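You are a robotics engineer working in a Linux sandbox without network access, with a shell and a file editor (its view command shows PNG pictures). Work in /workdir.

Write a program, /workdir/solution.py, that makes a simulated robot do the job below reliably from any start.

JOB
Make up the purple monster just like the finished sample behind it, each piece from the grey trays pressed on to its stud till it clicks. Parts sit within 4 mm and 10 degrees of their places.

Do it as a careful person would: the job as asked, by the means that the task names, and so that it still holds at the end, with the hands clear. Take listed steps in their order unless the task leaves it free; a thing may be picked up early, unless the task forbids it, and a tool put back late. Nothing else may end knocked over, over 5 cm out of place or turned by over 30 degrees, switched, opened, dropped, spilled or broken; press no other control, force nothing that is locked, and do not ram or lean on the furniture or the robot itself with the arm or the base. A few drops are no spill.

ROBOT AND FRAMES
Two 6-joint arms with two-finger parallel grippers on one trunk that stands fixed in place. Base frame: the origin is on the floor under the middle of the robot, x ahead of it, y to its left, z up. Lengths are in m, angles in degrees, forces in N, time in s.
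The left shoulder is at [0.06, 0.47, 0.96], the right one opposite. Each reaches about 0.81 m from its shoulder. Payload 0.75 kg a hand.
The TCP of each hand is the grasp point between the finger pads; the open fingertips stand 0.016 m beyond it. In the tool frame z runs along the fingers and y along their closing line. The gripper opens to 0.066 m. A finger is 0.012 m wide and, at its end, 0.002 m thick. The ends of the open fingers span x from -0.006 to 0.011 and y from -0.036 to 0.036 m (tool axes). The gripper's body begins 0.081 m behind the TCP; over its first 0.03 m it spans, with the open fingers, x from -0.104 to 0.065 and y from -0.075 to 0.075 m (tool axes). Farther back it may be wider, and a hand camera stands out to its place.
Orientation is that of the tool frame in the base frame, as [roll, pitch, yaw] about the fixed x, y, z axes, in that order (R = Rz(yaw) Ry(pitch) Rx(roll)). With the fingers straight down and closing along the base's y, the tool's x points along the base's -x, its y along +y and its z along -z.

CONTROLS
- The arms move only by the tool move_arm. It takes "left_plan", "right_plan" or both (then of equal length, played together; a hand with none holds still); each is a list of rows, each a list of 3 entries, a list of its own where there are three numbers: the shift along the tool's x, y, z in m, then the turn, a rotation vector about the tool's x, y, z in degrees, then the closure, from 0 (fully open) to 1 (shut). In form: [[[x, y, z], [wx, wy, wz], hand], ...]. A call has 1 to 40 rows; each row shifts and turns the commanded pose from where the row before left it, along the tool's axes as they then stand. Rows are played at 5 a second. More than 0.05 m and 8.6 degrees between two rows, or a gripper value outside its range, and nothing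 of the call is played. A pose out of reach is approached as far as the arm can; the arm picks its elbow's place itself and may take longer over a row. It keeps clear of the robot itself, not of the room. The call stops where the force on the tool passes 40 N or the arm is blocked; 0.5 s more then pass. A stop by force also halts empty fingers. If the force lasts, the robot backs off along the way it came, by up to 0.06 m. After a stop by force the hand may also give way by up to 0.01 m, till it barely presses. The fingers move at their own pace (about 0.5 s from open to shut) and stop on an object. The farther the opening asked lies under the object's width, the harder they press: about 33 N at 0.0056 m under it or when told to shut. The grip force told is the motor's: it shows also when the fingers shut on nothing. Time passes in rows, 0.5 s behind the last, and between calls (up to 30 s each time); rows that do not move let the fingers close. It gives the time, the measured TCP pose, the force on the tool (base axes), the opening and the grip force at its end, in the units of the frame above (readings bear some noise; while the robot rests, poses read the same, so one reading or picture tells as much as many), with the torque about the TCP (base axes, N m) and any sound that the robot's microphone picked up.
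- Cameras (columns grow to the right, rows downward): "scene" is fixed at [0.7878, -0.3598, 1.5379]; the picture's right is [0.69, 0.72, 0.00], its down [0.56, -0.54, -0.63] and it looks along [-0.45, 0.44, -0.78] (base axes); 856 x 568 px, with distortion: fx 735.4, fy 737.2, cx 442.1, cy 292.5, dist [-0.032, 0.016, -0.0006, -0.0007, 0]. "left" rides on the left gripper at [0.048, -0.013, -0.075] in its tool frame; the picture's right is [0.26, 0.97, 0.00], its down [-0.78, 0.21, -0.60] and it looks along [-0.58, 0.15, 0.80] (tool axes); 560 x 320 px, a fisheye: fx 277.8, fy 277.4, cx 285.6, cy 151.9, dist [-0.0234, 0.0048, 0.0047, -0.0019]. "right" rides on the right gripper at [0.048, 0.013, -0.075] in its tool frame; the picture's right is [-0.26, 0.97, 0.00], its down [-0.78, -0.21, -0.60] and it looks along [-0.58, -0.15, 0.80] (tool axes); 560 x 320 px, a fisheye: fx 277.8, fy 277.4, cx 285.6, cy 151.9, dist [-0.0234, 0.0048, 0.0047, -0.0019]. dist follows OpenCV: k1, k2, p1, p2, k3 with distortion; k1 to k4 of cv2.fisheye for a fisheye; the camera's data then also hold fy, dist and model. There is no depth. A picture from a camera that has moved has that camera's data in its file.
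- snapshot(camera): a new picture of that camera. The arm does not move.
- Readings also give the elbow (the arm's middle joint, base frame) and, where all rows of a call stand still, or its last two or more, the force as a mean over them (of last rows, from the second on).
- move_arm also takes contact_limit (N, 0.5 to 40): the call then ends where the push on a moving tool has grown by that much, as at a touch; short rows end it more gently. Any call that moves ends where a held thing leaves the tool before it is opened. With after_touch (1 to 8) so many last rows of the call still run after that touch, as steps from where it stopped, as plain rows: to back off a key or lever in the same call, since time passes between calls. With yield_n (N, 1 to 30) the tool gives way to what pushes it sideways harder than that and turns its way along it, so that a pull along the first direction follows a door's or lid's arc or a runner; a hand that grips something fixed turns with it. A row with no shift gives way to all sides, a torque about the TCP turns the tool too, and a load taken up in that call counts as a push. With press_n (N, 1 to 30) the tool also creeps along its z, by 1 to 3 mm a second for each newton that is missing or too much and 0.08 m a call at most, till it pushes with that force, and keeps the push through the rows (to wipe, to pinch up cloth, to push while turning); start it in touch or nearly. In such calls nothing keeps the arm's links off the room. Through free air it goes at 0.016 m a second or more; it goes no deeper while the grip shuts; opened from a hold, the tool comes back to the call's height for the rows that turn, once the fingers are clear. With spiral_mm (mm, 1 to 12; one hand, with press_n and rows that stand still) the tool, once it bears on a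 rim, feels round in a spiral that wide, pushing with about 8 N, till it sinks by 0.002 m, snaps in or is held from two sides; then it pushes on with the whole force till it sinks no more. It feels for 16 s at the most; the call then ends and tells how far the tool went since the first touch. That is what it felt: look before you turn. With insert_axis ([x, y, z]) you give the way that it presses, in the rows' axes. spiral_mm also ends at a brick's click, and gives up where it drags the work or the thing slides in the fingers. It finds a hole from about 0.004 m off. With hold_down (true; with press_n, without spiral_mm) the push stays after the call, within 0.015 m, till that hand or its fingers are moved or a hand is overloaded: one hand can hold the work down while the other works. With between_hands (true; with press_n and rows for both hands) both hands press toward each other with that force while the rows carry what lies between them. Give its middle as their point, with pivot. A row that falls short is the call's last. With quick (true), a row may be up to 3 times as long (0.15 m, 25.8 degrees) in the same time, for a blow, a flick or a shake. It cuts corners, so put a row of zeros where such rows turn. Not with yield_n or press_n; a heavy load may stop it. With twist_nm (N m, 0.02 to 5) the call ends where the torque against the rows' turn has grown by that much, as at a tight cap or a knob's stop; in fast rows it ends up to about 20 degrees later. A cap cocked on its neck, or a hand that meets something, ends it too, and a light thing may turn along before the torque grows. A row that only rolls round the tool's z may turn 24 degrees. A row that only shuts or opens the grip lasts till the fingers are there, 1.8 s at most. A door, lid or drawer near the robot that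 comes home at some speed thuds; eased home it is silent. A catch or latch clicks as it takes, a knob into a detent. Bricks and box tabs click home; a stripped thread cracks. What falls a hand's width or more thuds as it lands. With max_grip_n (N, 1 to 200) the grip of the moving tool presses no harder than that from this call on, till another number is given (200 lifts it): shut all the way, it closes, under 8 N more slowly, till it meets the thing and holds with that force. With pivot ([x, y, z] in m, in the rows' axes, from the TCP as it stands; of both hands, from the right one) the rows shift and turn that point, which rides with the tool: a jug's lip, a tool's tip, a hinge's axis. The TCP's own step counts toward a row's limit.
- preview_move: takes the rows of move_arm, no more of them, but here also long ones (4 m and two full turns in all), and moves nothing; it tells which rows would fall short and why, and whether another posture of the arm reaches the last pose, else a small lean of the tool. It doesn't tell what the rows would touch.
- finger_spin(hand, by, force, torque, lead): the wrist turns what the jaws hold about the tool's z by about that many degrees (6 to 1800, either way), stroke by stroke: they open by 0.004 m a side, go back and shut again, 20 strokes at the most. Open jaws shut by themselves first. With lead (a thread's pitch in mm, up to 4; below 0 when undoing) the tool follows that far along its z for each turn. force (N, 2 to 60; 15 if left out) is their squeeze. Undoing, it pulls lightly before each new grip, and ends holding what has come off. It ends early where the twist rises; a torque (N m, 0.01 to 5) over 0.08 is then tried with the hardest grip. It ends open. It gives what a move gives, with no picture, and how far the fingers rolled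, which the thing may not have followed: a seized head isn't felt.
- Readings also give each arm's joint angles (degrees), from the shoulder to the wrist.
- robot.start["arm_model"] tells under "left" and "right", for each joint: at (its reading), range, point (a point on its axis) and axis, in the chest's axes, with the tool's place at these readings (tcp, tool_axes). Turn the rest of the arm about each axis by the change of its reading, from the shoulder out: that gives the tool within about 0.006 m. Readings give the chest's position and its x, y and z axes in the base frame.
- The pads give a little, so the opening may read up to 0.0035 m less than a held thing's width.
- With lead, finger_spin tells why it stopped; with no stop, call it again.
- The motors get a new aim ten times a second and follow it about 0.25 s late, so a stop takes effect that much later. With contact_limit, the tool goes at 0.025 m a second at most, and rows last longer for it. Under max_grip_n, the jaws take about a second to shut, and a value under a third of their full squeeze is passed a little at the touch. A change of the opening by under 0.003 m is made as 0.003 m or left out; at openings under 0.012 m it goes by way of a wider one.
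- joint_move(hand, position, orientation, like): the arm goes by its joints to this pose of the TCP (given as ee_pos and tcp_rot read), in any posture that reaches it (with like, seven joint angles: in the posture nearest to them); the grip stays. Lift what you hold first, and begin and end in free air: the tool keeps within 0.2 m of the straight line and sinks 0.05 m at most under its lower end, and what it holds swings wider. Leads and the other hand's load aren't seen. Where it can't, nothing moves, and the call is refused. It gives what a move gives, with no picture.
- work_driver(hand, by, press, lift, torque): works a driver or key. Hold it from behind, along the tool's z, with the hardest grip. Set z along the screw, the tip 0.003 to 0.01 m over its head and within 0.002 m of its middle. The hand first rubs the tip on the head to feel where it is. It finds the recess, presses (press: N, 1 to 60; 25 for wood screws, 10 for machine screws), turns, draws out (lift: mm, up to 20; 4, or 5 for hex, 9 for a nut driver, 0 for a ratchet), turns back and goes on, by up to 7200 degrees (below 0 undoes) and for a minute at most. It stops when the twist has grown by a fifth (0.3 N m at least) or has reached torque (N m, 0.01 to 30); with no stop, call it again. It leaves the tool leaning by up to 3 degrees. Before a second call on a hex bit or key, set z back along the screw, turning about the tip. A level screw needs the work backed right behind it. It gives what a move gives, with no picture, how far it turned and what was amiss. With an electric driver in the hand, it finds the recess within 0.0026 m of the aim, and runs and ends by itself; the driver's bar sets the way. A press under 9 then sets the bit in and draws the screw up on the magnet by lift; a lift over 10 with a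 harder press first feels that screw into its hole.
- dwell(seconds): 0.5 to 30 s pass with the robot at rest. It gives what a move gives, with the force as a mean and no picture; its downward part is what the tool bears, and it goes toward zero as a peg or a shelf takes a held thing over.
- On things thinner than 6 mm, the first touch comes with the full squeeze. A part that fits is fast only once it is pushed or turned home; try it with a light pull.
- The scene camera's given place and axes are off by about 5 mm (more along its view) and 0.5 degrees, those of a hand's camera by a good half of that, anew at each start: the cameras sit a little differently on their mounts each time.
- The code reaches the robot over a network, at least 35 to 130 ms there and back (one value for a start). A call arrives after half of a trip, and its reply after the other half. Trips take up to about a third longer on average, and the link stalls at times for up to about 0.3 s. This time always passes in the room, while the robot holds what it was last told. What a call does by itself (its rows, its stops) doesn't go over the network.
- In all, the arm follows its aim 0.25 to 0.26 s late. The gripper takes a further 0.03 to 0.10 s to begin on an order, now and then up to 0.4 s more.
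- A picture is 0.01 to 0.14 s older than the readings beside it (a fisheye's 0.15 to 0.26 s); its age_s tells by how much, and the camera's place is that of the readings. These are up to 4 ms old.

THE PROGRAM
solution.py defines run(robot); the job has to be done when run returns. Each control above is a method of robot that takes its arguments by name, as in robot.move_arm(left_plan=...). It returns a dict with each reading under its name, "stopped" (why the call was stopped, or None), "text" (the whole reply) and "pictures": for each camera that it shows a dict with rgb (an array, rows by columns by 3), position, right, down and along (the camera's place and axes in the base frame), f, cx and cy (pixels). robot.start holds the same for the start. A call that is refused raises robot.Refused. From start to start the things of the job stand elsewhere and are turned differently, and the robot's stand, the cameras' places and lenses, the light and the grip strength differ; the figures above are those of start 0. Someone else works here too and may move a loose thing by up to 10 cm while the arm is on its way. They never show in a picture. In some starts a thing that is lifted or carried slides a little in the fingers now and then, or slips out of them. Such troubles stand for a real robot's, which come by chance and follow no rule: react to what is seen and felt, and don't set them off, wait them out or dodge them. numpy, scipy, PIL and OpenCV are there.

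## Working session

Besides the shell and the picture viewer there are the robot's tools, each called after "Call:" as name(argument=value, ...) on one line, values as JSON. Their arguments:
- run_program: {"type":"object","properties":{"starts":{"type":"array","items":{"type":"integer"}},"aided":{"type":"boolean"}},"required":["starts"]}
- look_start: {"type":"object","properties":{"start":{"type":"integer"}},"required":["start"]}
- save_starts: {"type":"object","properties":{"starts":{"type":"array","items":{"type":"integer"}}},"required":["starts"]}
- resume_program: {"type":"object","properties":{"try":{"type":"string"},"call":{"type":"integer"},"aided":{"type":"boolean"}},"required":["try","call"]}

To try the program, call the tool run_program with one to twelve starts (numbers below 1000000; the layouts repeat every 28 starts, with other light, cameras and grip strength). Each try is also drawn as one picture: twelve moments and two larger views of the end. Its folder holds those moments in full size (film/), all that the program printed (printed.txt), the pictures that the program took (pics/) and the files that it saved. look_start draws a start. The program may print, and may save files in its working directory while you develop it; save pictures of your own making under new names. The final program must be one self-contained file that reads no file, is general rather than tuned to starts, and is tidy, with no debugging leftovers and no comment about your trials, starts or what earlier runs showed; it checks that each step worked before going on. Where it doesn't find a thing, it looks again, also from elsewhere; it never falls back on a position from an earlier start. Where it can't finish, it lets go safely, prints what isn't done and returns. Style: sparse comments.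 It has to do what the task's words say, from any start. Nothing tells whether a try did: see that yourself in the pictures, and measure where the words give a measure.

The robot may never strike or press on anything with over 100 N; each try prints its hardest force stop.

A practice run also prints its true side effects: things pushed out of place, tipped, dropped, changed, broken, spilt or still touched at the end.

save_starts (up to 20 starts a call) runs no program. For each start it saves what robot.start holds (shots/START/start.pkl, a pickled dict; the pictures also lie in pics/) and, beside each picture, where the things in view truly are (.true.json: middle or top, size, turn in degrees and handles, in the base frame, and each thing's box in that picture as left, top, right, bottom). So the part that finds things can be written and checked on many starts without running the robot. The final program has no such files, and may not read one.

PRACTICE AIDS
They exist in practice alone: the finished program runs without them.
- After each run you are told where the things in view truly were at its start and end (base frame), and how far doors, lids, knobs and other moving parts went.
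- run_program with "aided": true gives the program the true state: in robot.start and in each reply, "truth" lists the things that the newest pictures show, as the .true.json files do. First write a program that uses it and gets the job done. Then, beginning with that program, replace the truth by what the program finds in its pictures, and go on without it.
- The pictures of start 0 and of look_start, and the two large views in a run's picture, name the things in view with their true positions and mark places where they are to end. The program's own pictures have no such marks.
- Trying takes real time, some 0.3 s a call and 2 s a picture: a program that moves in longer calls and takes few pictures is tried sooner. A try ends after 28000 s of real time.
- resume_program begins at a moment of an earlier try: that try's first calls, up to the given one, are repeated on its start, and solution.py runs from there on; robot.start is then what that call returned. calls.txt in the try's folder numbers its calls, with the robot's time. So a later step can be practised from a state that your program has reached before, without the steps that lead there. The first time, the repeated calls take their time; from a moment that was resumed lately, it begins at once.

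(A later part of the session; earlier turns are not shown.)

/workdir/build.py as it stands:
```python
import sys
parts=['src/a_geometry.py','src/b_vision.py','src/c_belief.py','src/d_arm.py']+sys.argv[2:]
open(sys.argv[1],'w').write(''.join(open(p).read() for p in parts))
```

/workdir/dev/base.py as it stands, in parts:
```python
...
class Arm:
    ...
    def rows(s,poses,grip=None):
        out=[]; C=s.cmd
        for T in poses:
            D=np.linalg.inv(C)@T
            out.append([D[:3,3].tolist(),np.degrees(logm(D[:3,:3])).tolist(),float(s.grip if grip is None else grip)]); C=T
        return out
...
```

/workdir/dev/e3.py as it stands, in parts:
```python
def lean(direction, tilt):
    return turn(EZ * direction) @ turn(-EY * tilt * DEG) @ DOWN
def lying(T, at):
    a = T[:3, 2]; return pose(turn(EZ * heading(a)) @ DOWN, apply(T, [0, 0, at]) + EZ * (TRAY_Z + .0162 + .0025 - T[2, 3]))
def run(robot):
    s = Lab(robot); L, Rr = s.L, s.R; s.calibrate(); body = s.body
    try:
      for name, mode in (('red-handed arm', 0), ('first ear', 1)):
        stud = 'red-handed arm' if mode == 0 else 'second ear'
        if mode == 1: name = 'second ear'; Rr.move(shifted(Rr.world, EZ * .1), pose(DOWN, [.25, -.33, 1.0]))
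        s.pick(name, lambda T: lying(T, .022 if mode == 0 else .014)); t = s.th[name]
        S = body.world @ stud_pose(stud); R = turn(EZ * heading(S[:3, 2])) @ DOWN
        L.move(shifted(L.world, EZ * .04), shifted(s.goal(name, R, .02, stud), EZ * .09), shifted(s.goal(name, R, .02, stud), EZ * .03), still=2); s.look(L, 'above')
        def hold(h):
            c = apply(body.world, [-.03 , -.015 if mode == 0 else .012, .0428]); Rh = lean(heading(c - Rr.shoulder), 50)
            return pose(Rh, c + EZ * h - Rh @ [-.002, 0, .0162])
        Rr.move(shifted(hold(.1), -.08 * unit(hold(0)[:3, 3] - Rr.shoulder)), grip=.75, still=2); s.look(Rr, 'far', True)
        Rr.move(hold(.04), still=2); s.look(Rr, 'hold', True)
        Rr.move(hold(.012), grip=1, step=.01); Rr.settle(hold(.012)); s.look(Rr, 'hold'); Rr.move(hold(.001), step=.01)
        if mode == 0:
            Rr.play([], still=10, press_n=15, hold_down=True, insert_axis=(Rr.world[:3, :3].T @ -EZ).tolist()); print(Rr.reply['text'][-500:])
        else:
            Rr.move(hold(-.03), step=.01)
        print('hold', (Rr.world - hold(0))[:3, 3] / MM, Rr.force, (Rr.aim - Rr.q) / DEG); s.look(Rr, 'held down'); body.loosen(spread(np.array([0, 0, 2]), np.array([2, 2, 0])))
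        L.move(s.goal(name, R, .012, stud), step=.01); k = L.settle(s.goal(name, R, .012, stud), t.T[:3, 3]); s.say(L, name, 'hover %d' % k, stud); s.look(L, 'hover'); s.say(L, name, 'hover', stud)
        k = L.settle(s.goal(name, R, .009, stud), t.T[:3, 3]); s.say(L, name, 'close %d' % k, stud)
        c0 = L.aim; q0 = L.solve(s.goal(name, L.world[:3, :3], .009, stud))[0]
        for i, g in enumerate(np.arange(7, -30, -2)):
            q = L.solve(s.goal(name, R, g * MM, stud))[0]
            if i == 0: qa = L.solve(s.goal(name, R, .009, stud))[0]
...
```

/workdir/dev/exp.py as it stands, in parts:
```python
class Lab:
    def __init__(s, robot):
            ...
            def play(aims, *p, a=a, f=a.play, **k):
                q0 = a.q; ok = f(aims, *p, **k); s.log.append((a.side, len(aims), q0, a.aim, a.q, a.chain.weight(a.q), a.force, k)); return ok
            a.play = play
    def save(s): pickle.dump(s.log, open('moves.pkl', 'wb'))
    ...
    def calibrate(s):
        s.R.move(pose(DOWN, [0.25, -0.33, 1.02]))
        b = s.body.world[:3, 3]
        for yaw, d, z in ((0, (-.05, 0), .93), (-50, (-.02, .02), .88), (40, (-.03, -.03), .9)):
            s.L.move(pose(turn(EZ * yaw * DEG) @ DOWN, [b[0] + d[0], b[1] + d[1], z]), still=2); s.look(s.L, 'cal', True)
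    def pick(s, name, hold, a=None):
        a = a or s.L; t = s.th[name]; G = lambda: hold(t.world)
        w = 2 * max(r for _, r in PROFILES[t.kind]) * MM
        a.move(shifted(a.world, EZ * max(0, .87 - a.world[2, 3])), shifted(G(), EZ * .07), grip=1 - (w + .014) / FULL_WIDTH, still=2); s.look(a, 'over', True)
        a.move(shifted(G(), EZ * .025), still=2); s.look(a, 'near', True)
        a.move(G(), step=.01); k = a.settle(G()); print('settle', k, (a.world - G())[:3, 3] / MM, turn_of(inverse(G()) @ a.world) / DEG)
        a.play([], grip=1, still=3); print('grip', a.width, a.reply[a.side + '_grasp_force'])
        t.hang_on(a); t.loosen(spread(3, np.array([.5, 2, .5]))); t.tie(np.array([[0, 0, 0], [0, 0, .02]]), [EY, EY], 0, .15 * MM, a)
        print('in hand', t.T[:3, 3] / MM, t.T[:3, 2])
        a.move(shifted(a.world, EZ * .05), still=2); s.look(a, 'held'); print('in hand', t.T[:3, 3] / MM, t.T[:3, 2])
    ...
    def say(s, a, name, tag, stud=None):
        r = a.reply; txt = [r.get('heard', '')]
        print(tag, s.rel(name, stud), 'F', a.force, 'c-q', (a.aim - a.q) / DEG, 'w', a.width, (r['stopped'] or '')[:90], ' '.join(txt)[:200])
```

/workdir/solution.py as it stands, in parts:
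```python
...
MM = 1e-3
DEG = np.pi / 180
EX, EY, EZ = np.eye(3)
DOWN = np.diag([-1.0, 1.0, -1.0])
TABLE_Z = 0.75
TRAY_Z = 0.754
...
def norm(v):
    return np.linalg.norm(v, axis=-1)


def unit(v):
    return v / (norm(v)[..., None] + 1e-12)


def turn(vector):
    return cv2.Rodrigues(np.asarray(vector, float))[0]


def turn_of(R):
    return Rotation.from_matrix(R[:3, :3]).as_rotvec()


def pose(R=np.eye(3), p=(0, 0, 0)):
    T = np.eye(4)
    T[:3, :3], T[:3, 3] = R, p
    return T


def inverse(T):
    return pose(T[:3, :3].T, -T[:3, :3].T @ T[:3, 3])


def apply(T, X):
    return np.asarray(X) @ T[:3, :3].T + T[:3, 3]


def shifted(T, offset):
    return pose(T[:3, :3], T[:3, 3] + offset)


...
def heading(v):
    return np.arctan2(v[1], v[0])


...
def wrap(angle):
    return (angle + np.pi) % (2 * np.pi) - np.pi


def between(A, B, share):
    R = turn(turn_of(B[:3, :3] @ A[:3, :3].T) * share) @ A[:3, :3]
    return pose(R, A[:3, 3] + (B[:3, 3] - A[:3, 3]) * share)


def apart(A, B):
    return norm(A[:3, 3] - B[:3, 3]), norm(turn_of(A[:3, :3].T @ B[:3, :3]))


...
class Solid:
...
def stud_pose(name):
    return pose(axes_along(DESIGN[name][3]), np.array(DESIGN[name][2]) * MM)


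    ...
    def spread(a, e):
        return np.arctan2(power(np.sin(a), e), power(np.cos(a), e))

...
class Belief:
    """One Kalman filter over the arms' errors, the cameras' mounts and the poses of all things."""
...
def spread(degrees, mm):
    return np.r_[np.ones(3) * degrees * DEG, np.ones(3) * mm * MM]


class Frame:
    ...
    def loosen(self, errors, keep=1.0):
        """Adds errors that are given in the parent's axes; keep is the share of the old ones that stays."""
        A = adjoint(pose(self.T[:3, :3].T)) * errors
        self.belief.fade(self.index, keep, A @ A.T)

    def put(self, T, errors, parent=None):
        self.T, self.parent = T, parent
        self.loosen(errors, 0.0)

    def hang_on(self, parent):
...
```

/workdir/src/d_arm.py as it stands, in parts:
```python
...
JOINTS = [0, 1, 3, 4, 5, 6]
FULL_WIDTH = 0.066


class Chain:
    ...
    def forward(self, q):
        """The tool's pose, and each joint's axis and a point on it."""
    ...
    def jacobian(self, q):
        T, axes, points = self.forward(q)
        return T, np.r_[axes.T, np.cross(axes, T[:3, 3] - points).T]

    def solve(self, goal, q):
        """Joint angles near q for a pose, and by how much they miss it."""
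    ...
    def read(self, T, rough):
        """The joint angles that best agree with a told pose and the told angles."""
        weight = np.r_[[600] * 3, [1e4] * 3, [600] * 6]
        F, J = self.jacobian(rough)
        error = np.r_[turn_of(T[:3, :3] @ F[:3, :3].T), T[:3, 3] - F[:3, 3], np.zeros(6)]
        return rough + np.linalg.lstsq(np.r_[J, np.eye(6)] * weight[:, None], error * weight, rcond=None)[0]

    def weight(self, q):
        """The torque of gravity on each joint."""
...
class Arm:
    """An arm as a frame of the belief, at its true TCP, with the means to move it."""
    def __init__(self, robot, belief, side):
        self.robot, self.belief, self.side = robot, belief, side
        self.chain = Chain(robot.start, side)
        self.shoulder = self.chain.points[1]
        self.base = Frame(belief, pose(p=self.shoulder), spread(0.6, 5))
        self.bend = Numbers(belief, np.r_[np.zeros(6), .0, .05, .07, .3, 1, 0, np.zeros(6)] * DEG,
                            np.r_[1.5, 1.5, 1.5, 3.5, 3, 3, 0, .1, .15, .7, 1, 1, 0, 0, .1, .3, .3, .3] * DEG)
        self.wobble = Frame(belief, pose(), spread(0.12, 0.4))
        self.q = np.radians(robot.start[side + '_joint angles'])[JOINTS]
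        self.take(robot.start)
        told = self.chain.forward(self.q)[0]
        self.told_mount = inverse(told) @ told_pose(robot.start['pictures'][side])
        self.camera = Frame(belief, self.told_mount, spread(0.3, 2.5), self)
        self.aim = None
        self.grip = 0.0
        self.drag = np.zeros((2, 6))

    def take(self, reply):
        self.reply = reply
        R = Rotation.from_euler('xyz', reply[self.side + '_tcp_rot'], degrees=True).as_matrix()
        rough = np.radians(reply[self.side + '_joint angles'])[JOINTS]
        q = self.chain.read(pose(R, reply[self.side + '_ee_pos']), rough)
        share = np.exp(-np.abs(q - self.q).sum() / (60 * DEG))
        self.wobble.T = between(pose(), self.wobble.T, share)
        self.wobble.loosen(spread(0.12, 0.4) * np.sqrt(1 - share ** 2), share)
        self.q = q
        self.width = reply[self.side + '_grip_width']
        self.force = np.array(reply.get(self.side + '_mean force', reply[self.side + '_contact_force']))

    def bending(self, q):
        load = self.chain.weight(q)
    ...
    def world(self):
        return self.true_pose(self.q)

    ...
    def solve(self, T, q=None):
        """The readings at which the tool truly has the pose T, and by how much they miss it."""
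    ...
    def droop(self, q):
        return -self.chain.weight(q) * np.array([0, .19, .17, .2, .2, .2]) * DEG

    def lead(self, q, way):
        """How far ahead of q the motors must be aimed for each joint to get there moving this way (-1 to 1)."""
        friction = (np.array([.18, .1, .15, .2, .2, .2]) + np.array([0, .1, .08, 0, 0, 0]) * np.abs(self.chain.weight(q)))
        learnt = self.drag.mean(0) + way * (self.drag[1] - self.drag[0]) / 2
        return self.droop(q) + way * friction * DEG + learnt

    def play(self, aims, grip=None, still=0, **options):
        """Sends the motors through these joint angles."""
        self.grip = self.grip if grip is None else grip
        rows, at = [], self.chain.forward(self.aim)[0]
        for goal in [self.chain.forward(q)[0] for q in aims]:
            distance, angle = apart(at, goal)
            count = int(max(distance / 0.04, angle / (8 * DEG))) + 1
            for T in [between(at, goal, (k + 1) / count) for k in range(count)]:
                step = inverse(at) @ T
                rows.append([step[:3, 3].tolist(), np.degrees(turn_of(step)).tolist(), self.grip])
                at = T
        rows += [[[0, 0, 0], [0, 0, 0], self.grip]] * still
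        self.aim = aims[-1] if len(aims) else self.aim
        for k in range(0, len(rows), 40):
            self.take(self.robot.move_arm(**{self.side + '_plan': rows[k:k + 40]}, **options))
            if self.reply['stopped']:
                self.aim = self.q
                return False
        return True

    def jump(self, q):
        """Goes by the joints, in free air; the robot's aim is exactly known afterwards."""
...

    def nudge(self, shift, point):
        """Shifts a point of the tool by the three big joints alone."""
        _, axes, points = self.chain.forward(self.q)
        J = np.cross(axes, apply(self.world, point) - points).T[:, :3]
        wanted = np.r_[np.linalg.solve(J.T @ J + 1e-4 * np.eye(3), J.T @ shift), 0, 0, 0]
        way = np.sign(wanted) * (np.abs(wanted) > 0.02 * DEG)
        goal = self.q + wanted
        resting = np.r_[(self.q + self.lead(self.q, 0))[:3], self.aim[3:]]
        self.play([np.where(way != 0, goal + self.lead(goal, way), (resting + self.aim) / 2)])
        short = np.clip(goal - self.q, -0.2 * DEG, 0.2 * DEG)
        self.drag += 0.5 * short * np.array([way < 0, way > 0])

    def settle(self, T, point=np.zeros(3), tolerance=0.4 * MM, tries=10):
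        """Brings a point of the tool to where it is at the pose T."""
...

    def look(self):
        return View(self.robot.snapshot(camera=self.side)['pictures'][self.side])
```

```bash
cd /workdir; python - <<'EOF'
import re
s=open('src/d_arm.py').read()
s=s.replace("""        rows, at = [], self.chain.forward(self.aim)[0]
        for goal in [self.chain.forward(q)[0] for q in aims]:
            distance, angle = apart(at, goal)
            count = int(max(distance / 0.04, angle / (8 * DEG))) + 1
            for T in [between(at, goal, (k + 1) / count) for k in range(count)]:
                step = inverse(at) @ T
                rows.append([step[:3, 3].tolist(), np.degrees(turn_of(step)).tolist(), self.grip])
                at = T
""","""        rows = []
        for goal in [self.chain.forward(q)[0] for q in aims]:
            distance, angle = apart(self.command, goal)
            count = int(max(distance / 0.04, angle / (8 * DEG))) + 1
            for T in [between(self.command, goal, (k + 1) / count) for k in range(count)]:
                step = inverse(self.command) @ T
                shift, spin = step[:3, 3].round(4), np.degrees(turn_of(step)).round(1)
                rows.append([shift.tolist(), spin.tolist(), self.grip])
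                self.command = self.command @ pose(turn(spin * DEG), shift)
""")
s=s.replace("""                self.aim = self.q
                return False""","""                self.aim, self.command = self.q, self.chain.forward(self.q)[0]
                return False""")
s=s.replace("""        self.aim = aim

    def move""","""        self.aim, self.command = aim, T

    def move""")
open('src/d_arm.py','w').write(s)
EOF
python build.py solution.py dev/dbg.py dev/e7.py
```

```text
(no output)
```

Call:
run_program(starts=[3], aided=true)

```text
start 3: the program ran to its end; ended at 261 s after 118 calls; force stops 0; side effects: none; picture: runs/015_start3/film.png
truly, at the start (base frame, m): monster body middle [0.381, 0.173, 0.771], turned 61.0 degrees; monster big eye middle [0.335, -0.155, 0.766], turned -93.0 degrees; monster nose middle [0.337, -0.1, 0.762], turned -93.0 degrees; monster small eye middle [0.262, 0.019, 0.765], turned -93.0 degrees; monster belly button middle [0.26, -0.036, 0.76], turned -93.0 degrees; monster horn middle [0.38, 0.579, 0.765], turned 80.0 degrees; monster ear middle [0.342, 0.015, 0.766], turned -93.0 degrees; monster yellow-handed arm middle [0.286, 0.453, 0.764], turned -96.0 degrees; monster red-footed leg middle [0.304, 0.617, 0.767], turned -96.0 degrees; monster small eye middle [0.257, -0.091, 0.765], turned -93.0 degrees; monster belly button middle [0.255, -0.146, 0.76], turned -93.0 degrees; monster horn middle [0.371, 0.484, 0.765], turned 80.0 degrees; monster ear middle [0.34, -0.045, 0.766], turned -93.0 degrees; monster red-handed arm middle [0.296, 0.563, 0.764], turned -96.0 degrees; monster yellow-footed leg middle [0.293, 0.508, 0.767], turned -96.0 degrees; face tray middle [0.298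, -0.068, 0.755], turned -93.0 degrees
truly, at the end (base frame, m): monster body middle [0.381, 0.173, 0.771], turned 61.0 degrees; monster big eye middle [0.335, -0.155, 0.766], turned -93.0 degrees; monster nose middle [0.337, -0.1, 0.762], turned -93.0 degrees; monster small eye middle [0.262, 0.019, 0.765], turned -93.0 degrees; monster belly button middle [0.26, -0.036, 0.76], turned -93.0 degrees; monster horn middle [0.38, 0.579, 0.765], turned 80.0 degrees; monster ear middle [0.342, 0.015, 0.766], turned -93.0 degrees; monster yellow-handed arm middle [0.286, 0.453, 0.764], turned -96.0 degrees; monster red-footed leg middle [0.304, 0.617, 0.767], turned -96.0 degrees; monster small eye middle [0.257, -0.091, 0.765], turned -93.0 degrees; monster belly button middle [0.255, -0.146, 0.76], turned -93.0 degrees; monster horn middle [0.371, 0.484, 0.765], turned 80.0 degrees; monster ear middle [0.34, -0.045, 0.766], turned -93.0 degrees; monster red-handed arm middle [0.296, 0.563, 0.764], turned -96.0 degrees; monster yellow-footed leg middle [0.293, 0.508, 0.767], turned -96.0 degrees; three-eyed monster topper middle [0.488, 0.039, 0.771], turned -76.0 degrees
0 0 mean [-0.03 -0.19 -0.13  0.02  0.04 -0.02  0.6  -0.44  2.19] sd [0.04 0.1  0.16 0.08 0.15 0.16 0.34 0.67 0.75]
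0 1 mean [ 0.05 -0.17 -0.16 -0.18  0.09  0.53  0.6  -0.42  2.2 ] sd [0.04 0.09 0.17 0.06 0.16 0.09 0.33 0.29 0.39]
0 2 mean [ 0.1  -0.11 -0.27 -0.22  0.18  0.43  0.51 -0.72  2.22] sd [0.08 0.11 0.12 0.05 0.19 0.19 0.42 0.55 0.45]
0 3 mean [-0.02 -0.24 -0.07 -0.11 -0.06  0.14  0.89 -0.34  2.29] sd [0.09 0.17 0.27 0.09 0.21 0.12 0.44 0.71 0.4 ]
1 0 mean [-0.03 -0.22 -0.12  0.11 -0.15 -0.09  1.23 -0.82  2.1 ] sd [0.07 0.1  0.17 0.04 0.13 0.05 0.36 0.51 0.44]
1 1 mean [-0.07 -0.07  0.14  0.17 -0.3   0.07  0.23 -0.22 -0.16] sd [0.02 0.08 0.12 0.03 0.19 0.1  0.33 0.16 0.78]
1 2 mean [ 0.   -0.05 -0.03  0.09 -0.21  0.24  0.69 -0.74  0.48] sd [0.06 0.09 0.1  0.1  0.12 0.18 0.32 0.43 0.54]
1 3 mean [-0.03 -0.09 -0.27  0.21  0.05 -0.    1.09 -1.15  1.87] sd [0.09 0.1  0.18 0.03 0.17 0.09 0.76 0.32 0.29]
2 0 mean [ 0.08 -0.16 -0.07 -0.15 -0.02  0.2   0.42 -0.47  1.49] sd [0.08 0.07 0.11 0.14 0.11 0.21 0.54 0.18 0.56]
2 1 mean [ 0.03 -0.16 -0.12 -0.09  0.09  0.45  0.45 -0.23  1.74] sd [0.11 0.03 0.08 0.12 0.11 0.13 0.49 0.38 0.31]
2 2 mean [ 0.01 -0.12 -0.25 -0.08  0.16  0.44  0.9  -0.43  2.02] sd [0.04 0.1  0.14 0.08 0.13 0.19 0.41 0.17 0.5 ]
2 3 mean [ 0.02 -0.26  0.03 -0.09 -0.07  0.    0.35 -0.09  1.77] sd [0.06 0.09 0.18 0.14 0.22 0.1  0.37 0.32 0.41]
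3 0 mean [ 0.02 -0.26 -0.01  0.04 -0.14  0.05  0.31 -0.77  1.85] sd [0.1  0.06 0.15 0.14 0.15 0.16 0.71 0.72 0.72]
3 1 mean [-0.03 -0.1   0.01  0.08 -0.17  0.28  0.36 -0.5   0.67] sd [0.08 0.07 0.13 0.03 0.18 0.09 0.38 0.4  0.67]
3 2 mean [-0.09 -0.02  0.06  0.19 -0.25  0.21  0.4  -0.38 -0.14] sd [0.08 0.09 0.12 0.08 0.07 0.13 0.74 0.52 0.83]
3 3 mean [-0.03 -0.32  0.05  0.08 -0.09 -0.03  0.17 -0.28  2.  ] sd [0.07 0.13 0.12 0.15 0.19 0.21 0.59 0.37 0.9 ]
```

```bash
cd /workdir
python - <<'EOF'
s=open('src/d_arm.py').read()
i=s.index("    def nudge("); j=s.index("    def look(")
s=s[:i]+'''    def rates(self, q, direction):
        """The joints' turn for each metre that the tool shifts along a direction."""
        J = self.chain.jacobian(q)[1] * np.r_[[0.2] * 3, [1] * 3][:, None]
        return np.linalg.solve(J.T @ J + 1e-4 * np.eye(6), J[3:].T @ direction)

    def give(self, force, point):
        """How far the joints give way to a force at a point of the tool."""
        _, axes, points = self.chain.forward(self.q)
        return np.cross(axes, apply(self.world, point) - points) @ force / STIFFNESS

    def creep(self, aims, **options):
        """Plays joint angles and then rocks the hand a little, which makes the robot take up small changes of aim."""
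        rocked = aims[-1] - np.r_[np.zeros(5), self.way[5] * DEG]
        return self.play(list(aims) + [rocked, aims[-1]] * 2, **options)

    def arrive(self, T, direction, point=np.zeros(3), tolerance=0.6 * MM, tries=4):
        """Comes to T along a direction, every joint's play taken up; returns how far the point is off sideways."""
        q = self.solve(T)[0]
        self.way = np.where(self.rates(q, direction) < 0, -1, 1)
        for _ in range(tries):
            aim = q + self.lead(q, self.way)
            run_up = self.way * (2.4 * self.friction(q) + 0.25 * DEG)
            self.creep([aim - share * run_up for share in (1, 1, 0.66, 0.33, 0)])
            self.drag[(self.way + 1) // 2, range(6)] += 0.6 * np.clip(q - self.q, -0.5 * DEG, 0.5 * DEG)
            error = apply(self.world, point) - apply(T, point)
            aside = norm(np.cross(error, direction))
            print('  arrive', error / MM, (q - self.q) / DEG)
            if aside < tolerance and abs(error @ direction) < 1.2 * MM:
                break
        return aside

'''+s[j:]
s=s.replace('''    def lead(self, q, way):
        """How far ahead of q the motors must be aimed for each joint to get there moving this way (-1 to 1)."""
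        friction = (np.array([.18, .1, .15, .2, .2, .2]) + np.array([0, .1, .08, 0, 0, 0]) * np.abs(self.chain.weight(q)))
        learnt = self.drag.mean(0) + way * (self.drag[1] - self.drag[0]) / 2
        return self.droop(q) + way * friction * DEG + learnt
''','''    def friction(self, q):
        return (np.array([.18, .15, .15, .15, .15, .15]) + np.array([0, .1, .08, 0, 0, 0]) * np.abs(self.chain.weight(q))) * DEG

    def lead(self, q, way):
        """How far ahead of q the motors must be aimed for each joint to get there moving this way (-1 to 1)."""
        learnt = self.drag.mean(0) + way * (self.drag[1] - self.drag[0]) / 2
        return self.droop(q) + way * self.friction(q) + learnt
''')
s=s.replace("FULL_WIDTH = 0.066\n","FULL_WIDTH = 0.066\nSTIFFNESS = np.array([4, 5, 5, 1.8, 1.8, 1.8]) / DEG\n")
s=s.replace("        self.width = reply[self.side + '_grip_width']\n","        self.width = reply[self.side + '_grip_width']\n        self.clicked = 'snap' in str(reply.get('heard', ''))\n        if 'heard' in reply: print('HEARD', reply['heard'])\n")
s=s.replace("        self.drag = np.zeros((2, 6))\n","        self.drag = np.zeros((2, 6))\n        self.way = np.ones(6)\n")
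open('src/d_arm.py','w').write(s)
s=open('dev/exp.py').read()
s=s.replace("a.move(G(), step=.01); k = a.settle(G()); print('settle', k, (a.world - G())[:3, 3] / MM, turn_of(inverse(G()) @ a.world) / DEG)","a.move(shifted(G(), EZ * .006), step=.01); a.arrive(G(), -EZ, tolerance=1.5 * MM)")
s=s.replace("a.force, k)); return ok","a.force, k, a.reply[a.side + '_ft_torque'])); return ok")
s+='''
def lean(direction, tilt):
    return turn(EZ * direction) @ turn(-EY * tilt * DEG) @ DOWN
def lying(T, at):
    a = T[:3, 2]; return pose(turn(EZ * heading(a)) @ DOWN, apply(T, [0, 0, at]) + EZ * (TRAY_Z + .0162 + .0025 - T[2, 3]))
def drag(s, target, yaw):
    L, body = s.L, s.body; spin = wrap(yaw * DEG - heading(body.world[:3, 0]))
    pin = lambda: apply(body.world @ stud_pose('nose'), [0, 0, .0015 + .0162])
    R = turn(EZ * (-30 * DEG - spin / 2)) @ DOWN
    L.move(shifted(L.world, EZ * .02), pose(R, pin() + EZ * .03), grip=.7, still=2); s.look(L, 'pin', True)
    L.move(pose(R, pin() + EZ * .006), step=.01); L.arrive(pose(R, pin()), -EZ, tolerance=1 * MM)
    L.play([], grip=1, still=3); print('grip', L.width, L.reply['left_grasp_force'], L.force)
    body.hang_on(L); z = L.world[2, 3]
    L.move(pose(turn(EZ * spin) @ R, [target[0], target[1], z + .001]), step=.015, still=2)
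    W = body.world; body.put(pose(turn(EZ * heading(W[:3, 0])), [W[0, 3], W[1, 3], TABLE_Z]), spread(np.array([0, 0, 8]), np.array([3, 3, 0])))
    L.play([], grip=.7, still=2); L.move(shifted(L.world, EZ * .07), still=2); s.look(L, 'dragged'); print('body', body.world[:3, 3], heading(body.world[:3, 0]) / DEG)
def insert(s, name, stud, R, a=None):
    L = a or s.L; t = s.th[name]; d = -(s.body.world @ stud_pose(stud))[:3, 2]
    L.move(s.goal(name, R, .014, stud), step=.01); s.look(L, 'hover')
    L.arrive(s.goal(name, R, .009, stud), d, t.T[:3, 3]); s.say(L, name, 'close', stud); s.look(L, 'close'); s.say(L, name, 'close', stud)
    c0 = L.aim; rate = L.rates(L.q, d); give = L.give(d, t.T[:3, 3])
    for g, f in ((3, 0), (1, 3), (0, 6), (0, 9), (0, 12), (0, 15), (0, 18), (0, 21)):
        c = c0 + rate * (9 - g) * MM + give * f
        L.creep([(L.aim + c) / 2, c]); s.say(L, name, 'g%d f%d' % (g, f), stud)
        if L.clicked or L.reply['stopped']: break
    s.body.loosen(spread(np.array([0, 0, 2]), np.array([2, 2, 0]))); t.loosen(spread(2, 1)); L.wobble.loosen(spread(.5, 1)); s.look(L, 'pushed'); s.say(L, name, 'pushed', stud)
    L.play([L.q + L.lead(L.q, 0)], still=1); s.say(L, name, 'relaxed', stud); L.play([], grip=1 - (L.width + .01) / FULL_WIDTH, still=3); t.hang_on(s.body); t.loosen(spread(2, 1)); L.wobble.loosen(spread(.5, 1))
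    L.move(shifted(L.world, EZ * .04), still=2); s.look(L, 'left'); s.say(L, name, 'left', stud)
'''
open('dev/exp.py','w').write(s)
EOF
cat > dev/e8.py <<'EOF'
def run(robot):
    s = Lab(robot); L, Rr = s.L, s.R; s.calibrate(); body = s.body
    try:
      drag(s, (.30, .19), 90)
      T = pose(turn(EZ * -.5) @ DOWN, [.33, .34, TABLE_Z + .0165]); L.move(shifted(T, EZ * .08), shifted(T, EZ * .008), grip=1); L.arrive(shifted(T, EZ * .001), -EZ)
      c0 = L.aim + L.rates(L.q, -EZ) * .002; tip = np.array([0, 0, .016]); r = unit((T[:3, 3] - L.shoulder) * [1, 1, 0]); tg = np.cross(EZ, r); K = []
      for F in [(0, 0, z) for z in (5, 10, 15, 20)] + [(x, 0, 20) for x in (4, 8, 0, -4, -8, 0)] + [(0, y, 20) for y in (4, 8, 0, -4, -8, 0)] + [(0, 0, 10)]:
          L.creep([c0 + L.give(F[0] * r + F[1] * tg - F[2] * EZ, tip)]); L.play([], still=5); J = L.chain.jacobian(L.q)[1]
          tau = J.T @ np.r_[L.reply['left_ft_torque'], L.force]; K.append(((L.aim - L.q) / DEG, tau))
          print(F, np.array([r, tg, EZ]) @ L.force, (L.world - T)[:3, 3] / MM, K[-1][0], tau)
      L.move(shifted(T, EZ * .1))
      def hold(h):
          c = apply(body.world, [-.03, 0, .0428]); Rh = lean(heading(c - Rr.shoulder), 45)
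          return pose(Rh, c + EZ * h - Rh @ [-.002, 0, .0162])
      Rr.move(shifted(hold(.1), -.08 * unit(hold(0)[:3, 3] - Rr.shoulder)), grip=.75, still=2); s.look(Rr, 'far', True)
      Rr.move(hold(.04), still=2); s.look(Rr, 'hold', True)
      Rr.move(hold(.012), grip=1, step=.01); Rr.arrive(hold(.004), -EZ); c0 = Rr.aim + Rr.rates(Rr.q, -EZ) * .005
      for f in (5, 10, 15, 20): Rr.creep([c0 + Rr.give(-f * EZ, tip)]); print('hold', f, (Rr.world - hold(0))[:3, 3] / MM, Rr.force, (Rr.aim - Rr.q) / DEG)
      body.loosen(spread(np.array([0, 0, 2]), np.array([2, 2, 0])))
      for name, stud, at in (('red-handed arm', 'red-handed arm', .022), ('yellow-footed leg', 'second ear', .022)):
          s.pick(name, lambda T: lying(T, at)); S = body.world @ stud_pose(stud); R = turn(EZ * heading(S[:3, 2])) @ DOWN
          L.move(shifted(L.world, EZ * .02), shifted(s.goal(name, R, .025, stud), EZ * .05), shifted(s.goal(name, R, .02, stud), EZ * .02), still=2); s.look(L, 'above')
          insert(s, name, stud, R); Rr.take(L.reply); print('hold', (Rr.world - hold(0))[:3, 3] / MM, Rr.force, body.world[:3, 3], heading(body.world[:3, 0]) / DEG)
    finally: s.save()
EOF
python build.py solution.py dev/dbg.py dev/exp.py dev/e8.py
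```

```text
(no output)
```

Call:
run_program(starts=[3], aided=true)

```text
start 3: the program ran to its end; ended at 212 s after 125 calls; force stops 0; side effects: monster body is still touched; picture: runs/016_start3/film.png
truly, at the start (base frame, m): monster body middle [0.381, 0.173, 0.771], turned 61.0 degrees; monster big eye middle [0.335, -0.155, 0.766], turned -93.0 degrees; monster nose middle [0.337, -0.1, 0.762], turned -93.0 degrees; monster small eye middle [0.262, 0.019, 0.765], turned -93.0 degrees; monster belly button middle [0.26, -0.036, 0.76], turned -93.0 degrees; monster horn middle [0.38, 0.579, 0.765], turned 80.0 degrees; monster ear middle [0.342, 0.015, 0.766], turned -93.0 degrees; monster yellow-handed arm middle [0.286, 0.453, 0.764], turned -96.0 degrees; monster red-footed leg middle [0.304, 0.617, 0.767], turned -96.0 degrees; monster small eye middle [0.257, -0.091, 0.765], turned -93.0 degrees; monster belly button middle [0.255, -0.146, 0.76], turned -93.0 degrees; monster horn middle [0.371, 0.484, 0.765], turned 80.0 degrees; monster ear middle [0.34, -0.045, 0.766], turned -93.0 degrees; monster red-handed arm middle [0.296, 0.563, 0.764], turned -96.0 degrees; monster yellow-footed leg middle [0.293, 0.508, 0.767], turned -96.0 degrees; face tray middle [0.298, -0.068, 0.755], turned -93.0 degrees
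truly, at the end (base frame, m): monster body middle [0.308, 0.195, 0.771], turned 88.0 degrees; monster big eye middle [0.335, -0.155, 0.766], turned -93.0 degrees; monster nose middle [0.337, -0.1, 0.762], turned -93.0 degrees; monster small eye middle [0.262, 0.019, 0.765], turned -93.0 degrees; monster belly button middle [0.26, -0.036, 0.76], turned -93.0 degrees; monster horn middle [0.38, 0.579, 0.765], turned 68.0 degrees; monster ear middle [0.342, 0.015, 0.766], turned -93.0 degrees; monster yellow-handed arm middle [0.286, 0.453, 0.764], turned -96.0 degrees; monster red-footed leg middle [0.304, 0.617, 0.767], turned -96.0 degrees; monster small eye middle [0.257, -0.091, 0.765], turned -93.0 degrees; monster belly button middle [0.255, -0.146, 0.76], turned -93.0 degrees; monster horn middle [0.371, 0.484, 0.765], turned 68.0 degrees; monster ear middle [0.34, -0.045, 0.766], turned -93.0 degrees; monster red-handed arm middle [0.328, 0.282, 0.771], turned -2.0 degrees; monster yellow-footed leg middle [0.276, 0.287, 0.771], turned -2.0 degrees; three-eyed monster topper middle [0.488, 0.039, 0.771], turned -76.0 degrees
14 left tool [1.29 0.03 0.36] [-0.07 -0.19  0.12] body [-0.61  0.21] -0.18
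left [0.28 0.22 2.45] [-0.54 -0.07] F [ 0.46 -0.27 -3.89] c-q [-0.02 -1.26 -0.61  0.06  0.31  0.04] w 0.0294  
hold [ 1.85 -4.46  5.87] [ 0.33 -0.79 26.15] [0.31 0.19 0.75] 87.82722645212979
look 15 over tool [ 0.25 -0.09 -0.31] [ 0.02 -0.07  0.01] body [-0.02 -0.54] 0.10
look 16 near tool [ 0.1   0.09 -0.27] [-0.07 -0.1  -0.06] body [0.07 0.02] -0.00
  arrive [-0.71 -0.01 -0.02] [-0.01  0.01 -0.03  0.1  -0.14  0.16]
grip 0.0248 25.9
in hand [21.38  0.    5.77] [-1. -0. -0.]
look 17 held tool [ 0.42 -0.15  0.25] [ 0.02  0.06 -0.03] body [0.03 0.  ] -0.00
in hand [21.41 -0.03  5.84] [-1.    0.   -0.01]
look 18 above tool [ 0.67  0.3  -0.13] [-0.03  0.01  0.03] body [ 0.89 -0.32] 0.06
look 19 hover tool [-0.49 -0.    0.19] [ 0.   -0.04 -0.05] body [ 0.11 -0.02] 0.02
  arrive [ 0.29 -1.13  0.33] [-0.09  0.04  0.01 -0.12  0.2   0.14]
close [-0.33 -0.33  7.89] [ 0.2  -0.13] F [-0.6  0.1  0.7] c-q [-0.04 -0.19 -0.49 -0.02  0.27  0.35] w 0.0248  
look 20 close tool [-0.01 -0.08 -0.07] [ 0.04 -0.02 -0.01] body [-0.05  0.18] -0.06
close [-0.33 -0.53  7.94] [ 0.16 -0.06] F [-0.6  0.1  0.7] c-q [-0.04 -0.19 -0.49 -0.02  0.27  0.35] w 0.0248  
g3 f0 [ 0.27 -0.43  2.91] [-0.04 -0.14] F [-1.2  1.9  3. ] c-q [ 0.02 -0.28 -0.5   0.27  0.21  0.23] w 0.0248  
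g1 f3 [ 0.7  -0.53  2.53] [-0.1  -0.16] F [-2.4  5.7  3.3] c-q [ 0.52 -0.41 -0.71  0.24 -0.13  0.72] w 0.0248  
g0 f6 [ 0.52 -0.75  2.35] [-0.17 -0.03] F [-1.8  5.8  1.4] c-q [ 0.83 -0.44 -0.88  0.41 -0.48  0.71] w 0.0248  
g0 f9 [ 0.69 -0.9   2.13] [-0.08  0.07] F [-6.1 10.1  2.8] c-q [ 1.07 -0.59 -0.98  0.28 -0.71  0.92] w 0.0248  
g0 f12 [ 0.8  -1.22  1.96] [-0.1   0.07] F [-4.9  9.9  1.9] c-q [ 1.18 -0.68 -1.15  0.58 -0.81  0.72] w 0.0248  
HEARD snap
g0 f15 [ 0.54 -0.88  0.63] [0.04 0.03] F [-4.1 10.5  0.3] c-q [ 1.15 -0.72 -1.3   0.59 -0.92  0.68] w 0.0248  snap
look 21 pushed tool [0.27 0.08 0.15] [ 0.22 -0.26  0.05] body [-1.29 -0.36] -0.20
pushed [ 1.09 -0.19  1.77] [-0.34  0.1 ] F [-4.1 10.5  0.3] c-q [ 1.15 -0.72 -1.3   0.59 -0.92  0.68] w 0.0248  snap
relaxed [ 1.12 -0.26  1.77] [-0.4   0.02] F [-0.2 -0.3  1.2] c-q [-0.12 -0.8  -0.22  0.31  0.08 -0.11] w 0.0248  
look 22 left tool [ 0.22  0.12 -0.15] [-0.24  0.18 -0.03] body [ 0.58 -0.2 ] 0.04
left [ 0.2  -0.09  1.42] [-1.21 -0.27] F [-0.1   0.05 -4.04] c-q [ 0.03 -1.08 -0.49  0.09  0.01 -0.15] w 0.0349  
hold [ 1.26 -5.16  5.97] [-0.01 -1.61 26.86] [0.31 0.19 0.75] 87.7815433218212
```

```bash
cd /workdir; cut -c1-175 runs/016_start3/printed.txt | head -110
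```

```text
look 0 cal tool [ 1.31 -0.29  0.48] [-0.17  0.09  0.03] body [-0.23 -0.24] 0.13
look 1 cal tool [1.06 0.83 0.89] [-0.17 -0.09  0.23] body [0.32 0.36] -0.11
look 2 cal tool [-0.04 -0.22 -0.1 ] [-0.04 -0.06  0.01] body [-0.06 -0.05] -0.00
look 3 pin tool [-0.29  0.07  0.35] [ 0.07  0.03 -0.05] body [ 0.06 -0.07] -0.03
  arrive [ 0.49 -0.37  1.47] [-0.09  0.26 -0.13  0.26  0.23 -0.12]
  arrive [ 0.02 -0.36 -1.05] [-0.01 -0.11 -0.05 -0.07  0.26  0.17]
grip 0.005 26.0 [ 0.09 -0.52  3.59]
look 4 dragged tool [ 0.29 -0.36  0.73] [ 0.03  0.01 -0.06] body [ 0.08 -0.08] -0.59
body [0.31 0.19 0.75] 88.94332173752156
  arrive [ 1.44  1.84 -0.55] [ 0.37 -0.21  0.22  0.19 -0.15 -0.39]
  arrive [-0.57 -1.07 -0.23] [-0.29  0.02 -0.13  0.2   0.27  0.08]
  arrive [ 0.84 -0.37  0.47] [ 0.01 -0.03  0.24 -0.   -0.25 -0.13]
  arrive [-0.44 -0.46 -0.13] [-0.07 -0.03  0.01 -0.13 -0.05  0.38]
(0, 0, 5) [-0.72 -0.33 16.98] [-0.74  0.34  0.26] [-0.15  0.25  0.16  0.07 -0.3   0.31] [ 0.14 -4.64 -1.87 -0.01  0.49 -0.04]
(0, 0, 10) [ 0.18 -0.18 21.68] [-0.73  0.34  0.26] [-0.15  0.57  0.25  0.07 -0.22  0.21] [ 0.03 -6.19 -2.95  0.01  0.35  0.02]
(0, 0, 15) [-0.26 -0.89 25.89] [-0.65  0.45  0.28] [-0.13  0.9   0.35  0.08 -0.14  0.22] [ 0.25 -7.33 -3.33  0.1   0.49  0.02]
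(0, 0, 20) [-0.27 -0.64 26.89] [-0.65  0.46  0.27] [-0.19  1.2   0.5   0.26 -0.14  0.01] [ 0.25 -7.82 -3.67 -0.01  0.3  -0.06]
(4, 0, 20) [-4.5  -0.61 30.29] [-0.65  0.44  0.28] [-0.19  1.04  0.1   0.27 -0.58  0.  ] [ 0.16 -7.79 -2.    0.06  1.38  0.02]
(8, 0, 20) [-9.44 -0.51 30.65] [-0.55  0.34  0.16] [-0.2   0.85 -0.28  0.27 -1.    0.  ] [ 0.17 -6.86  0.3   0.01  2.44 -0.04]
(0, 0, 20) [-1.77 -0.49 31.24] [-0.62  0.47  0.29] [-0.08  1.21  0.48 -0.06 -0.11  0.31] [ 0.14 -8.72 -3.51  0.03  0.71 -0.  ]
(-4, 0, 20) [ 4.7  -0.06 28.48] [-0.73  0.55  0.38] [-0.11  1.41  0.84  0.06  0.36  0.18] [ 0.03 -9.23 -6.16 -0.04 -0.67 -0.01]
(-8, 0, 20) [ 7.06  0.15 28.44] [-0.71  0.55  0.38] [ 0.01  1.57  1.22 -0.31  0.83  0.6 ] [ 0.05 -9.85 -7.41 -0.14 -1.31 -0.09]
(0, 0, 20) [-1.21 -0.55 30.24] [-0.62  0.47  0.29] [-0.08  1.21  0.48 -0.07 -0.11  0.31] [ 0.15 -8.54 -3.63  0.06  0.59  0.01]
(0, 4, 20) [-0.84 -1.86 27.49] [-0.63  0.46  0.29] [-0.39  1.21  0.48 -0.28 -0.1   0.24] [ 0.53 -7.88 -3.49  0.21  0.41  0.03]
(0, 8, 20) [-1.18 -3.34 27.18] [-0.63  0.46  0.29] [-0.69  1.21  0.48 -0.52 -0.09  0.24] [ 0.94 -7.72 -3.29  0.4   0.47  0.06]
(0, 0, 20) [-1.11 -0.65 30.81] [-0.64  0.45  0.29] [-0.13  1.21  0.48  0.08 -0.1   0.12] [ 0.13 -8.74 -3.77  0.12  0.56  0.06]
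(0, -4, 20) [-1.15  0.97 31.57] [-0.62  0.56  0.29] [ 0.29  1.21  0.48  0.01 -0.12  0.52] [-0.33 -8.94 -3.84 -0.08  0.6   0.04]
(0, -8, 20) [-1.03  2.35 31.37] [-0.62  0.56  0.29] [ 0.59  1.21  0.48  0.25 -0.12  0.52] [-0.73 -8.86 -3.83 -0.25  0.61  0.03]
(0, 0, 20) [-3.71 -0.51 30.6 ] [-0.62  0.47  0.29] [-0.05  1.21  0.48 -0.14 -0.11  0.4 ] [ 0.09 -8.25 -2.63  0.1   1.    0.06]
(0, 0, 10) [-0.77 -0.43 18.57] [-0.72  0.46  0.39] [-0.06  0.62  0.2  -0.15 -0.16  0.4 ] [ 0.12 -5.25 -2.23  0.05  0.36  0.01]
look 5 far tool [-0.71 -0.01 -2.64] [-0.63 -0.77  0.37] body [ 0.09 -0.03] -0.08
look 6 hold tool [-0.52 -0.38 -0.27] [-0.03 -0.19 -0.05] body [-0.03 -0.01] -0.03
  arrive [-0.32  2.14  3.59] [-0.03  0.17  0.15 -1.02  0.28  1.11]
  arrive [1.19 1.27 3.61] [ 0.06  0.17  0.32 -0.14 -0.22  0.19]
  arrive [2.08 1.24 3.28] [ 0.02  0.09  0.36  1.69 -0.12 -1.87]
  arrive [1.29 0.2  2.7 ] [ 0.11  0.22  0.07 -0.23 -0.13 -0.2 ]
hold 5 [1.66 1.54 6.23] [ -4.  -13.   15.6] [ 0.28  0.86  0.09  0.46 -0.01 -0.84]
hold 10 [1.85 1.76 6.12] [-3.4 -8.4 19.4] [ 0.3   1.49  0.53  0.3   0.52 -0.89]
hold 15 [1.83 1.85 6.03] [-0.9 -6.  21.8] [ 0.3   2.14  0.97  0.21  0.96 -0.47]
hold 20 [1.84 1.96 5.93] [-1.8 -4.7 26.3] [ 0.26  2.79  1.41  0.71  1.39 -1.09]
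look 7 over tool [0.83 0.65 0.41] [ 0.14 -0.02 -0.17] body [0.   0.51] 0.13
look 8 near tool [-0.87  0.03  0.18] [ 0.04 -0.06  0.15] body [-0.05 -0.16] -0.04
  arrive [-0.52  0.84  0.17] [ 0.25  0.01  0.05 -0.09 -0.18  0.18]
grip 0.0193 26.0
in hand [20.91  0.    8.85] [-1. -0. -0.]
look 9 held tool [-0.16  0.22  0.1 ] [ 0.08 -0.04 -0.01] body [-0.03 -0.05] -0.01
in hand [20.13 -0.04  8.33] [-1.    0.   -0.01]
look 10 above tool [0.29 0.49 0.49] [-0.24 -0.28 -0.06] body [7.03 0.85] 0.12
look 11 hover tool [ 0.14 -0.06  0.27] [ 0.07 -0.05  0.01] body [ 0.   -0.31] -0.01
  arrive [ 0.8  -1.26  1.21] [-0.09  0.1   0.2  -0.03 -0.13 -0.04]
  arrive [-0.94  0.46 -0.68] [-0.09 -0.03 -0.16  0.16  0.1  -0.16]
  arrive [-0.14 -0.56  0.31] [-0.03  0.    0.07 -0.22 -0.12 -0.02]
close [-0.31  0.14  8.44] [0.09 0.17] F [-0.8  1.3  2.1] c-q [ 0.04 -0.29 -0.54  0.01  0.01  0.11] w 0.0193  
look 12 close tool [0.03 0.15 0.34] [ 0.05 -0.08 -0.03] body [ 0.11 -0.32] -0.05
close [0.04 0.66 8.35] [0.07 0.27] F [-0.8  1.3  2.1] c-q [ 0.04 -0.29 -0.54  0.01  0.01  0.11] w 0.0193  
g3 f0 [ 0.45 -0.24  3.36] [-0.01  0.33] F [-1.2  1.4  0.7] c-q [ 0.21 -0.38 -0.5   0.22  0.07  0.04] w 0.0193  
g1 f3 [ 0.66 -0.39  3.08] [-0.03 -0.03] F [-1.4  6.4  0.5] c-q [ 0.73 -0.46 -0.69  0.29 -0.22  0.78] w 0.0193  
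g0 f6 [ 0.55 -0.7   2.89] [-0.05  0.27] F [-2.2  7.2 -1. ] c-q [ 1.06 -0.48 -0.89  0.45 -0.43  0.63] w 0.0193  
g0 f9 [ 0.44 -1.19  2.49] [-0.01  0.42] F [-4.5 10.6  2.6] c-q [ 1.26 -0.58 -0.95  0.6  -0.63  0.48] w 0.0193  
HEARD snap
g0 f12 [ 0.45 -1.94  1.21] [0.21 0.14] F [-4.1  8.1 -2. ] c-q [ 1.39 -0.7  -1.03  0.66 -0.54  0.8 ] w 0.0193  snap
look 13 pushed tool [-0.2   0.47  0.35] [ 0.24 -0.15  0.03] body [-0.38 -1.  ] -0.96
pushed [0.48 0.51 2.57] [0.96 1.29] F [-4.1  8.1 -2. ] c-q [ 1.39 -0.7  -1.03  0.66 -0.54  0.8 ] w 0.0193  snap
relaxed [0.45 0.11 2.48] [1.01 1.18] F [ 0.4  0.  -2.5] c-q [-0.   -0.94 -0.25  0.12  0.13  0.08] w 0.0193  
look 14 left tool [1.29 0.03 0.36] [-0.07 -0.19  0.12] body [-0.61  0.21] -0.18
left [0.28 0.22 2.45] [-0.54 -0.07] F [ 0.46 -0.27 -3.89] c-q [-0.02 -1.26 -0.61  0.06  0.31  0.04] w 0.0294  
hold [ 1.85 -4.46  5.87] [ 0.33 -0.79 26.15] [0.31 0.19 0.75] 87.82722645212979
look 15 over tool [ 0.25 -0.09 -0.31] [ 0.02 -0.07  0.01] body [-0.02 -0.54] 0.10
look 16 near tool [ 0.1   0.09 -0.27] [-0.07 -0.1  -0.06] body [0.07 0.02] -0.00
  arrive [-0.71 -0.01 -0.02] [-0.01  0.01 -0.03  0.1  -0.14  0.16]
grip 0.0248 25.9
in hand [21.38  0.    5.77] [-1. -0. -0.]
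look 17 held tool [ 0.42 -0.15  0.25] [ 0.02  0.06 -0.03] body [0.03 0.  ] -0.00
in hand [21.41 -0.03  5.84] [-1.    0.   -0.01]
look 18 above tool [ 0.67  0.3  -0.13] [-0.03  0.01  0.03] body [ 0.89 -0.32] 0.06
look 19 hover tool [-0.49 -0.    0.19] [ 0.   -0.04 -0.05] body [ 0.11 -0.02] 0.02
  arrive [ 0.29 -1.13  0.33] [-0.09  0.04  0.01 -0.12  0.2   0.14]
close [-0.33 -0.33  7.89] [ 0.2  -0.13] F [-0.6  0.1  0.7] c-q [-0.04 -0.19 -0.49 -0.02  0.27  0.35] w 0.0248  
look 20 close tool [-0.01 -0.08 -0.07] [ 0.04 -0.02 -0.01] body [-0.05  0.18] -0.06
close [-0.33 -0.53  7.94] [ 0.16 -0.06] F [-0.6  0.1  0.7] c-q [-0.04 -0.19 -0.49 -0.02  0.27  0.35] w 0.0248  
g3 f0 [ 0.27 -0.43  2.91] [-0.04 -0.14] F [-1.2  1.9  3. ] c-q [ 0.02 -0.28 -0.5   0.27  0.21  0.23] w 0.0248  
g1 f3 [ 0.7  -0.53  2.53] [-0.1  -0.16] F [-2.4  5.7  3.3] c-q [ 0.52 -0.41 -0.71  0.24 -0.13  0.72] w 0.0248  
g0 f6 [ 0.52 -0.75  2.35] [-0.17 -0.03] F [-1.8  5.8  1.4] c-q [ 0.83 -0.44 -0.88  0.41 -0.48  0.71] w 0.0248  
g0 f9 [ 0.69 -0.9   2.13] [-0.08  0.07] F [-6.1 10.1  2.8] c-q [ 1.07 -0.59 -0.98  0.28 -0.71  0.92] w 0.0248  
g0 f12 [ 0.8  -1.22  1.96] [-0.1   0.07] F [-4.9  9.9  1.9] c-q [ 1.18 -0.68 -1.15  0.58 -0.81  0.72] w 0.0248  
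HEARD snap
g0 f15 [ 0.54 -0.88  0.63] [0.04 0.03] F [-4.1 10.5  0.3] c-q [ 1.15 -0.72 -1.3   0.59 -0.92  0.68] w 0.0248  snap
look 21 pushed tool [0.27 0.08 0.15] [ 0.22 -0.26  0.05] body [-1.29 -0.36] -0.20
pushed [ 1.09 -0.19  1.77] [-0.34  0.1 ] F [-4.1 10.5  0.3] c-q [ 1.15 -0.72 -1.3   0.59 -0.92  0.68] w 0.0248  snap
relaxed [ 1.12 -0.26  1.77] [-0.4   0.02] F [-0.2 -0.3  1.2] c-q [-0.12 -0.8  -0.22  0.31  0.08 -0.11] w 0.0248  
look 22 left tool [ 0.22  0.12 -0.15] [-0.24  0.18 -0.03] body [ 0.58 -0.2 ] 0.04
left [ 0.2  -0.09  1.42] [-1.21 -0.27] F [-0.1   0.05 -4.04] c-q [ 0.03 -1.08 -0.49  0.09  0.01 -0.15] w 0.0349  
hold [ 1.26 -5.16  5.97] [-0.01 -1.61 26.86] [0.31 0.19 0.75] 87.7815433218212
```

```bash
cd /workdir
sed -i 's/^STIFFNESS = .*/STIFFNESS = np.array([2.3, 4.5, 4.5, 1.2, 2, 1.2]) \/ DEG/' src/d_arm.py
cat > dev/e9.py <<'EOF'
def lean(direction, tilt):
    return turn(EZ * direction) @ turn(-EY * tilt * DEG) @ DOWN
def run(robot):
    B = Belief(); L = Arm(robot, B, 'left'); R = Arm(robot, B, 'right'); shots = []; truth = {}
    def learn(r):
        for t in r.get('truth', []): truth[t['name'], round(t['centre'][1], 2)] = t
    def centre(n): 
        c = [t['centre'] for k, t in truth.items() if n in k[0]]
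        return np.array(c) if c else None
    def shot(a, tag, T):
        q, miss = a.solve(T)
        if miss > 1e-3: print('miss', tag, miss); return
        a.move(T, still=2); r = robot.snapshot(camera=a.side); learn(r); shots.append((tag, a.side, {k: v for k, v in a.reply.items() if k not in ('pictures', 'text')}, r['pictures'][a.side]))
    def view(a, P, D, yaw, tilt=None):
        for t in range(0, 61, 10) if tilt is None else [tilt]:
            Rv = lean(heading(P - a.shoulder), t) @ turn(-EZ * (yaw * DEG - heading(P - a.shoulder))) if yaw is not None else lean(heading(P - a.shoulder), t)
            T = pose(Rv, P - Rv @ (np.array([.048, 0, -.075]) + D * np.array([-.37, 0, .93])))
            if a.solve(T)[1] < 1e-4 and a.solve(T)[0][2] > 25 * DEG: break
        return T
    learn(robot.start); L.jump(L.q); R.jump(R.q); b = centre('body')[0]
    shot(R, 'R0', pose(DOWN, [.27, -.2, 1.10]))
    shot(L, 'L0', pose(DOWN, [.28, .22, 1.10]))
    shot(L, 'cal', view(L, b, .3, -45)); shot(L, 'cal', view(L, b, .24, 0)); shot(L, 'cal', view(L, b, .3, 40))
    shot(L, 'limb', pose(DOWN, [min(b[0] - .12, .36), .52, 1.08]))
    h = centre('horn')
    if h is not None:
        shot(L, 'horn', pose(turn(-EZ * np.pi / 2) @ DOWN, h[np.argmax(h[:, 1])] + EZ * .09)); L.move(shifted(L.world, [-.08, 0, .05]))
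    L.move(pose(DOWN, [.25, .5, 1.05]))
    shot(R, 'cal', view(R, b, .3, None, 40)); shot(R, 'cal', view(R, b, .22, None, 50))
    f = centre('monster nose')[0] - [.04, -.03, 0]
    shot(R, 'face', pose(DOWN, [f[0] - .1, f[1], 1.05]))
    e = centre('monster ear'); e = e[np.argmin(e[:, 1])]
    for t in (0, 15, 30, 40):
        T = pose(lean(0, t), e + EZ * .08 - EX * .03)
        if R.solve(T)[1] < 1e-4: shot(R, 'ear', T); break
    e = centre('big eye')[0]; shot(R, 'eye', pose(lean(heading(e - R.shoulder), 10), e + EZ * .09 - EX * .03))
    pickle.dump(dict(start=robot.start, shots=shots, truth=list(truth.values())), open('survey.pkl', 'wb'))
EOF
python build.py solution.py dev/dbg.py dev/e9.py
```

```text
(no output)
```

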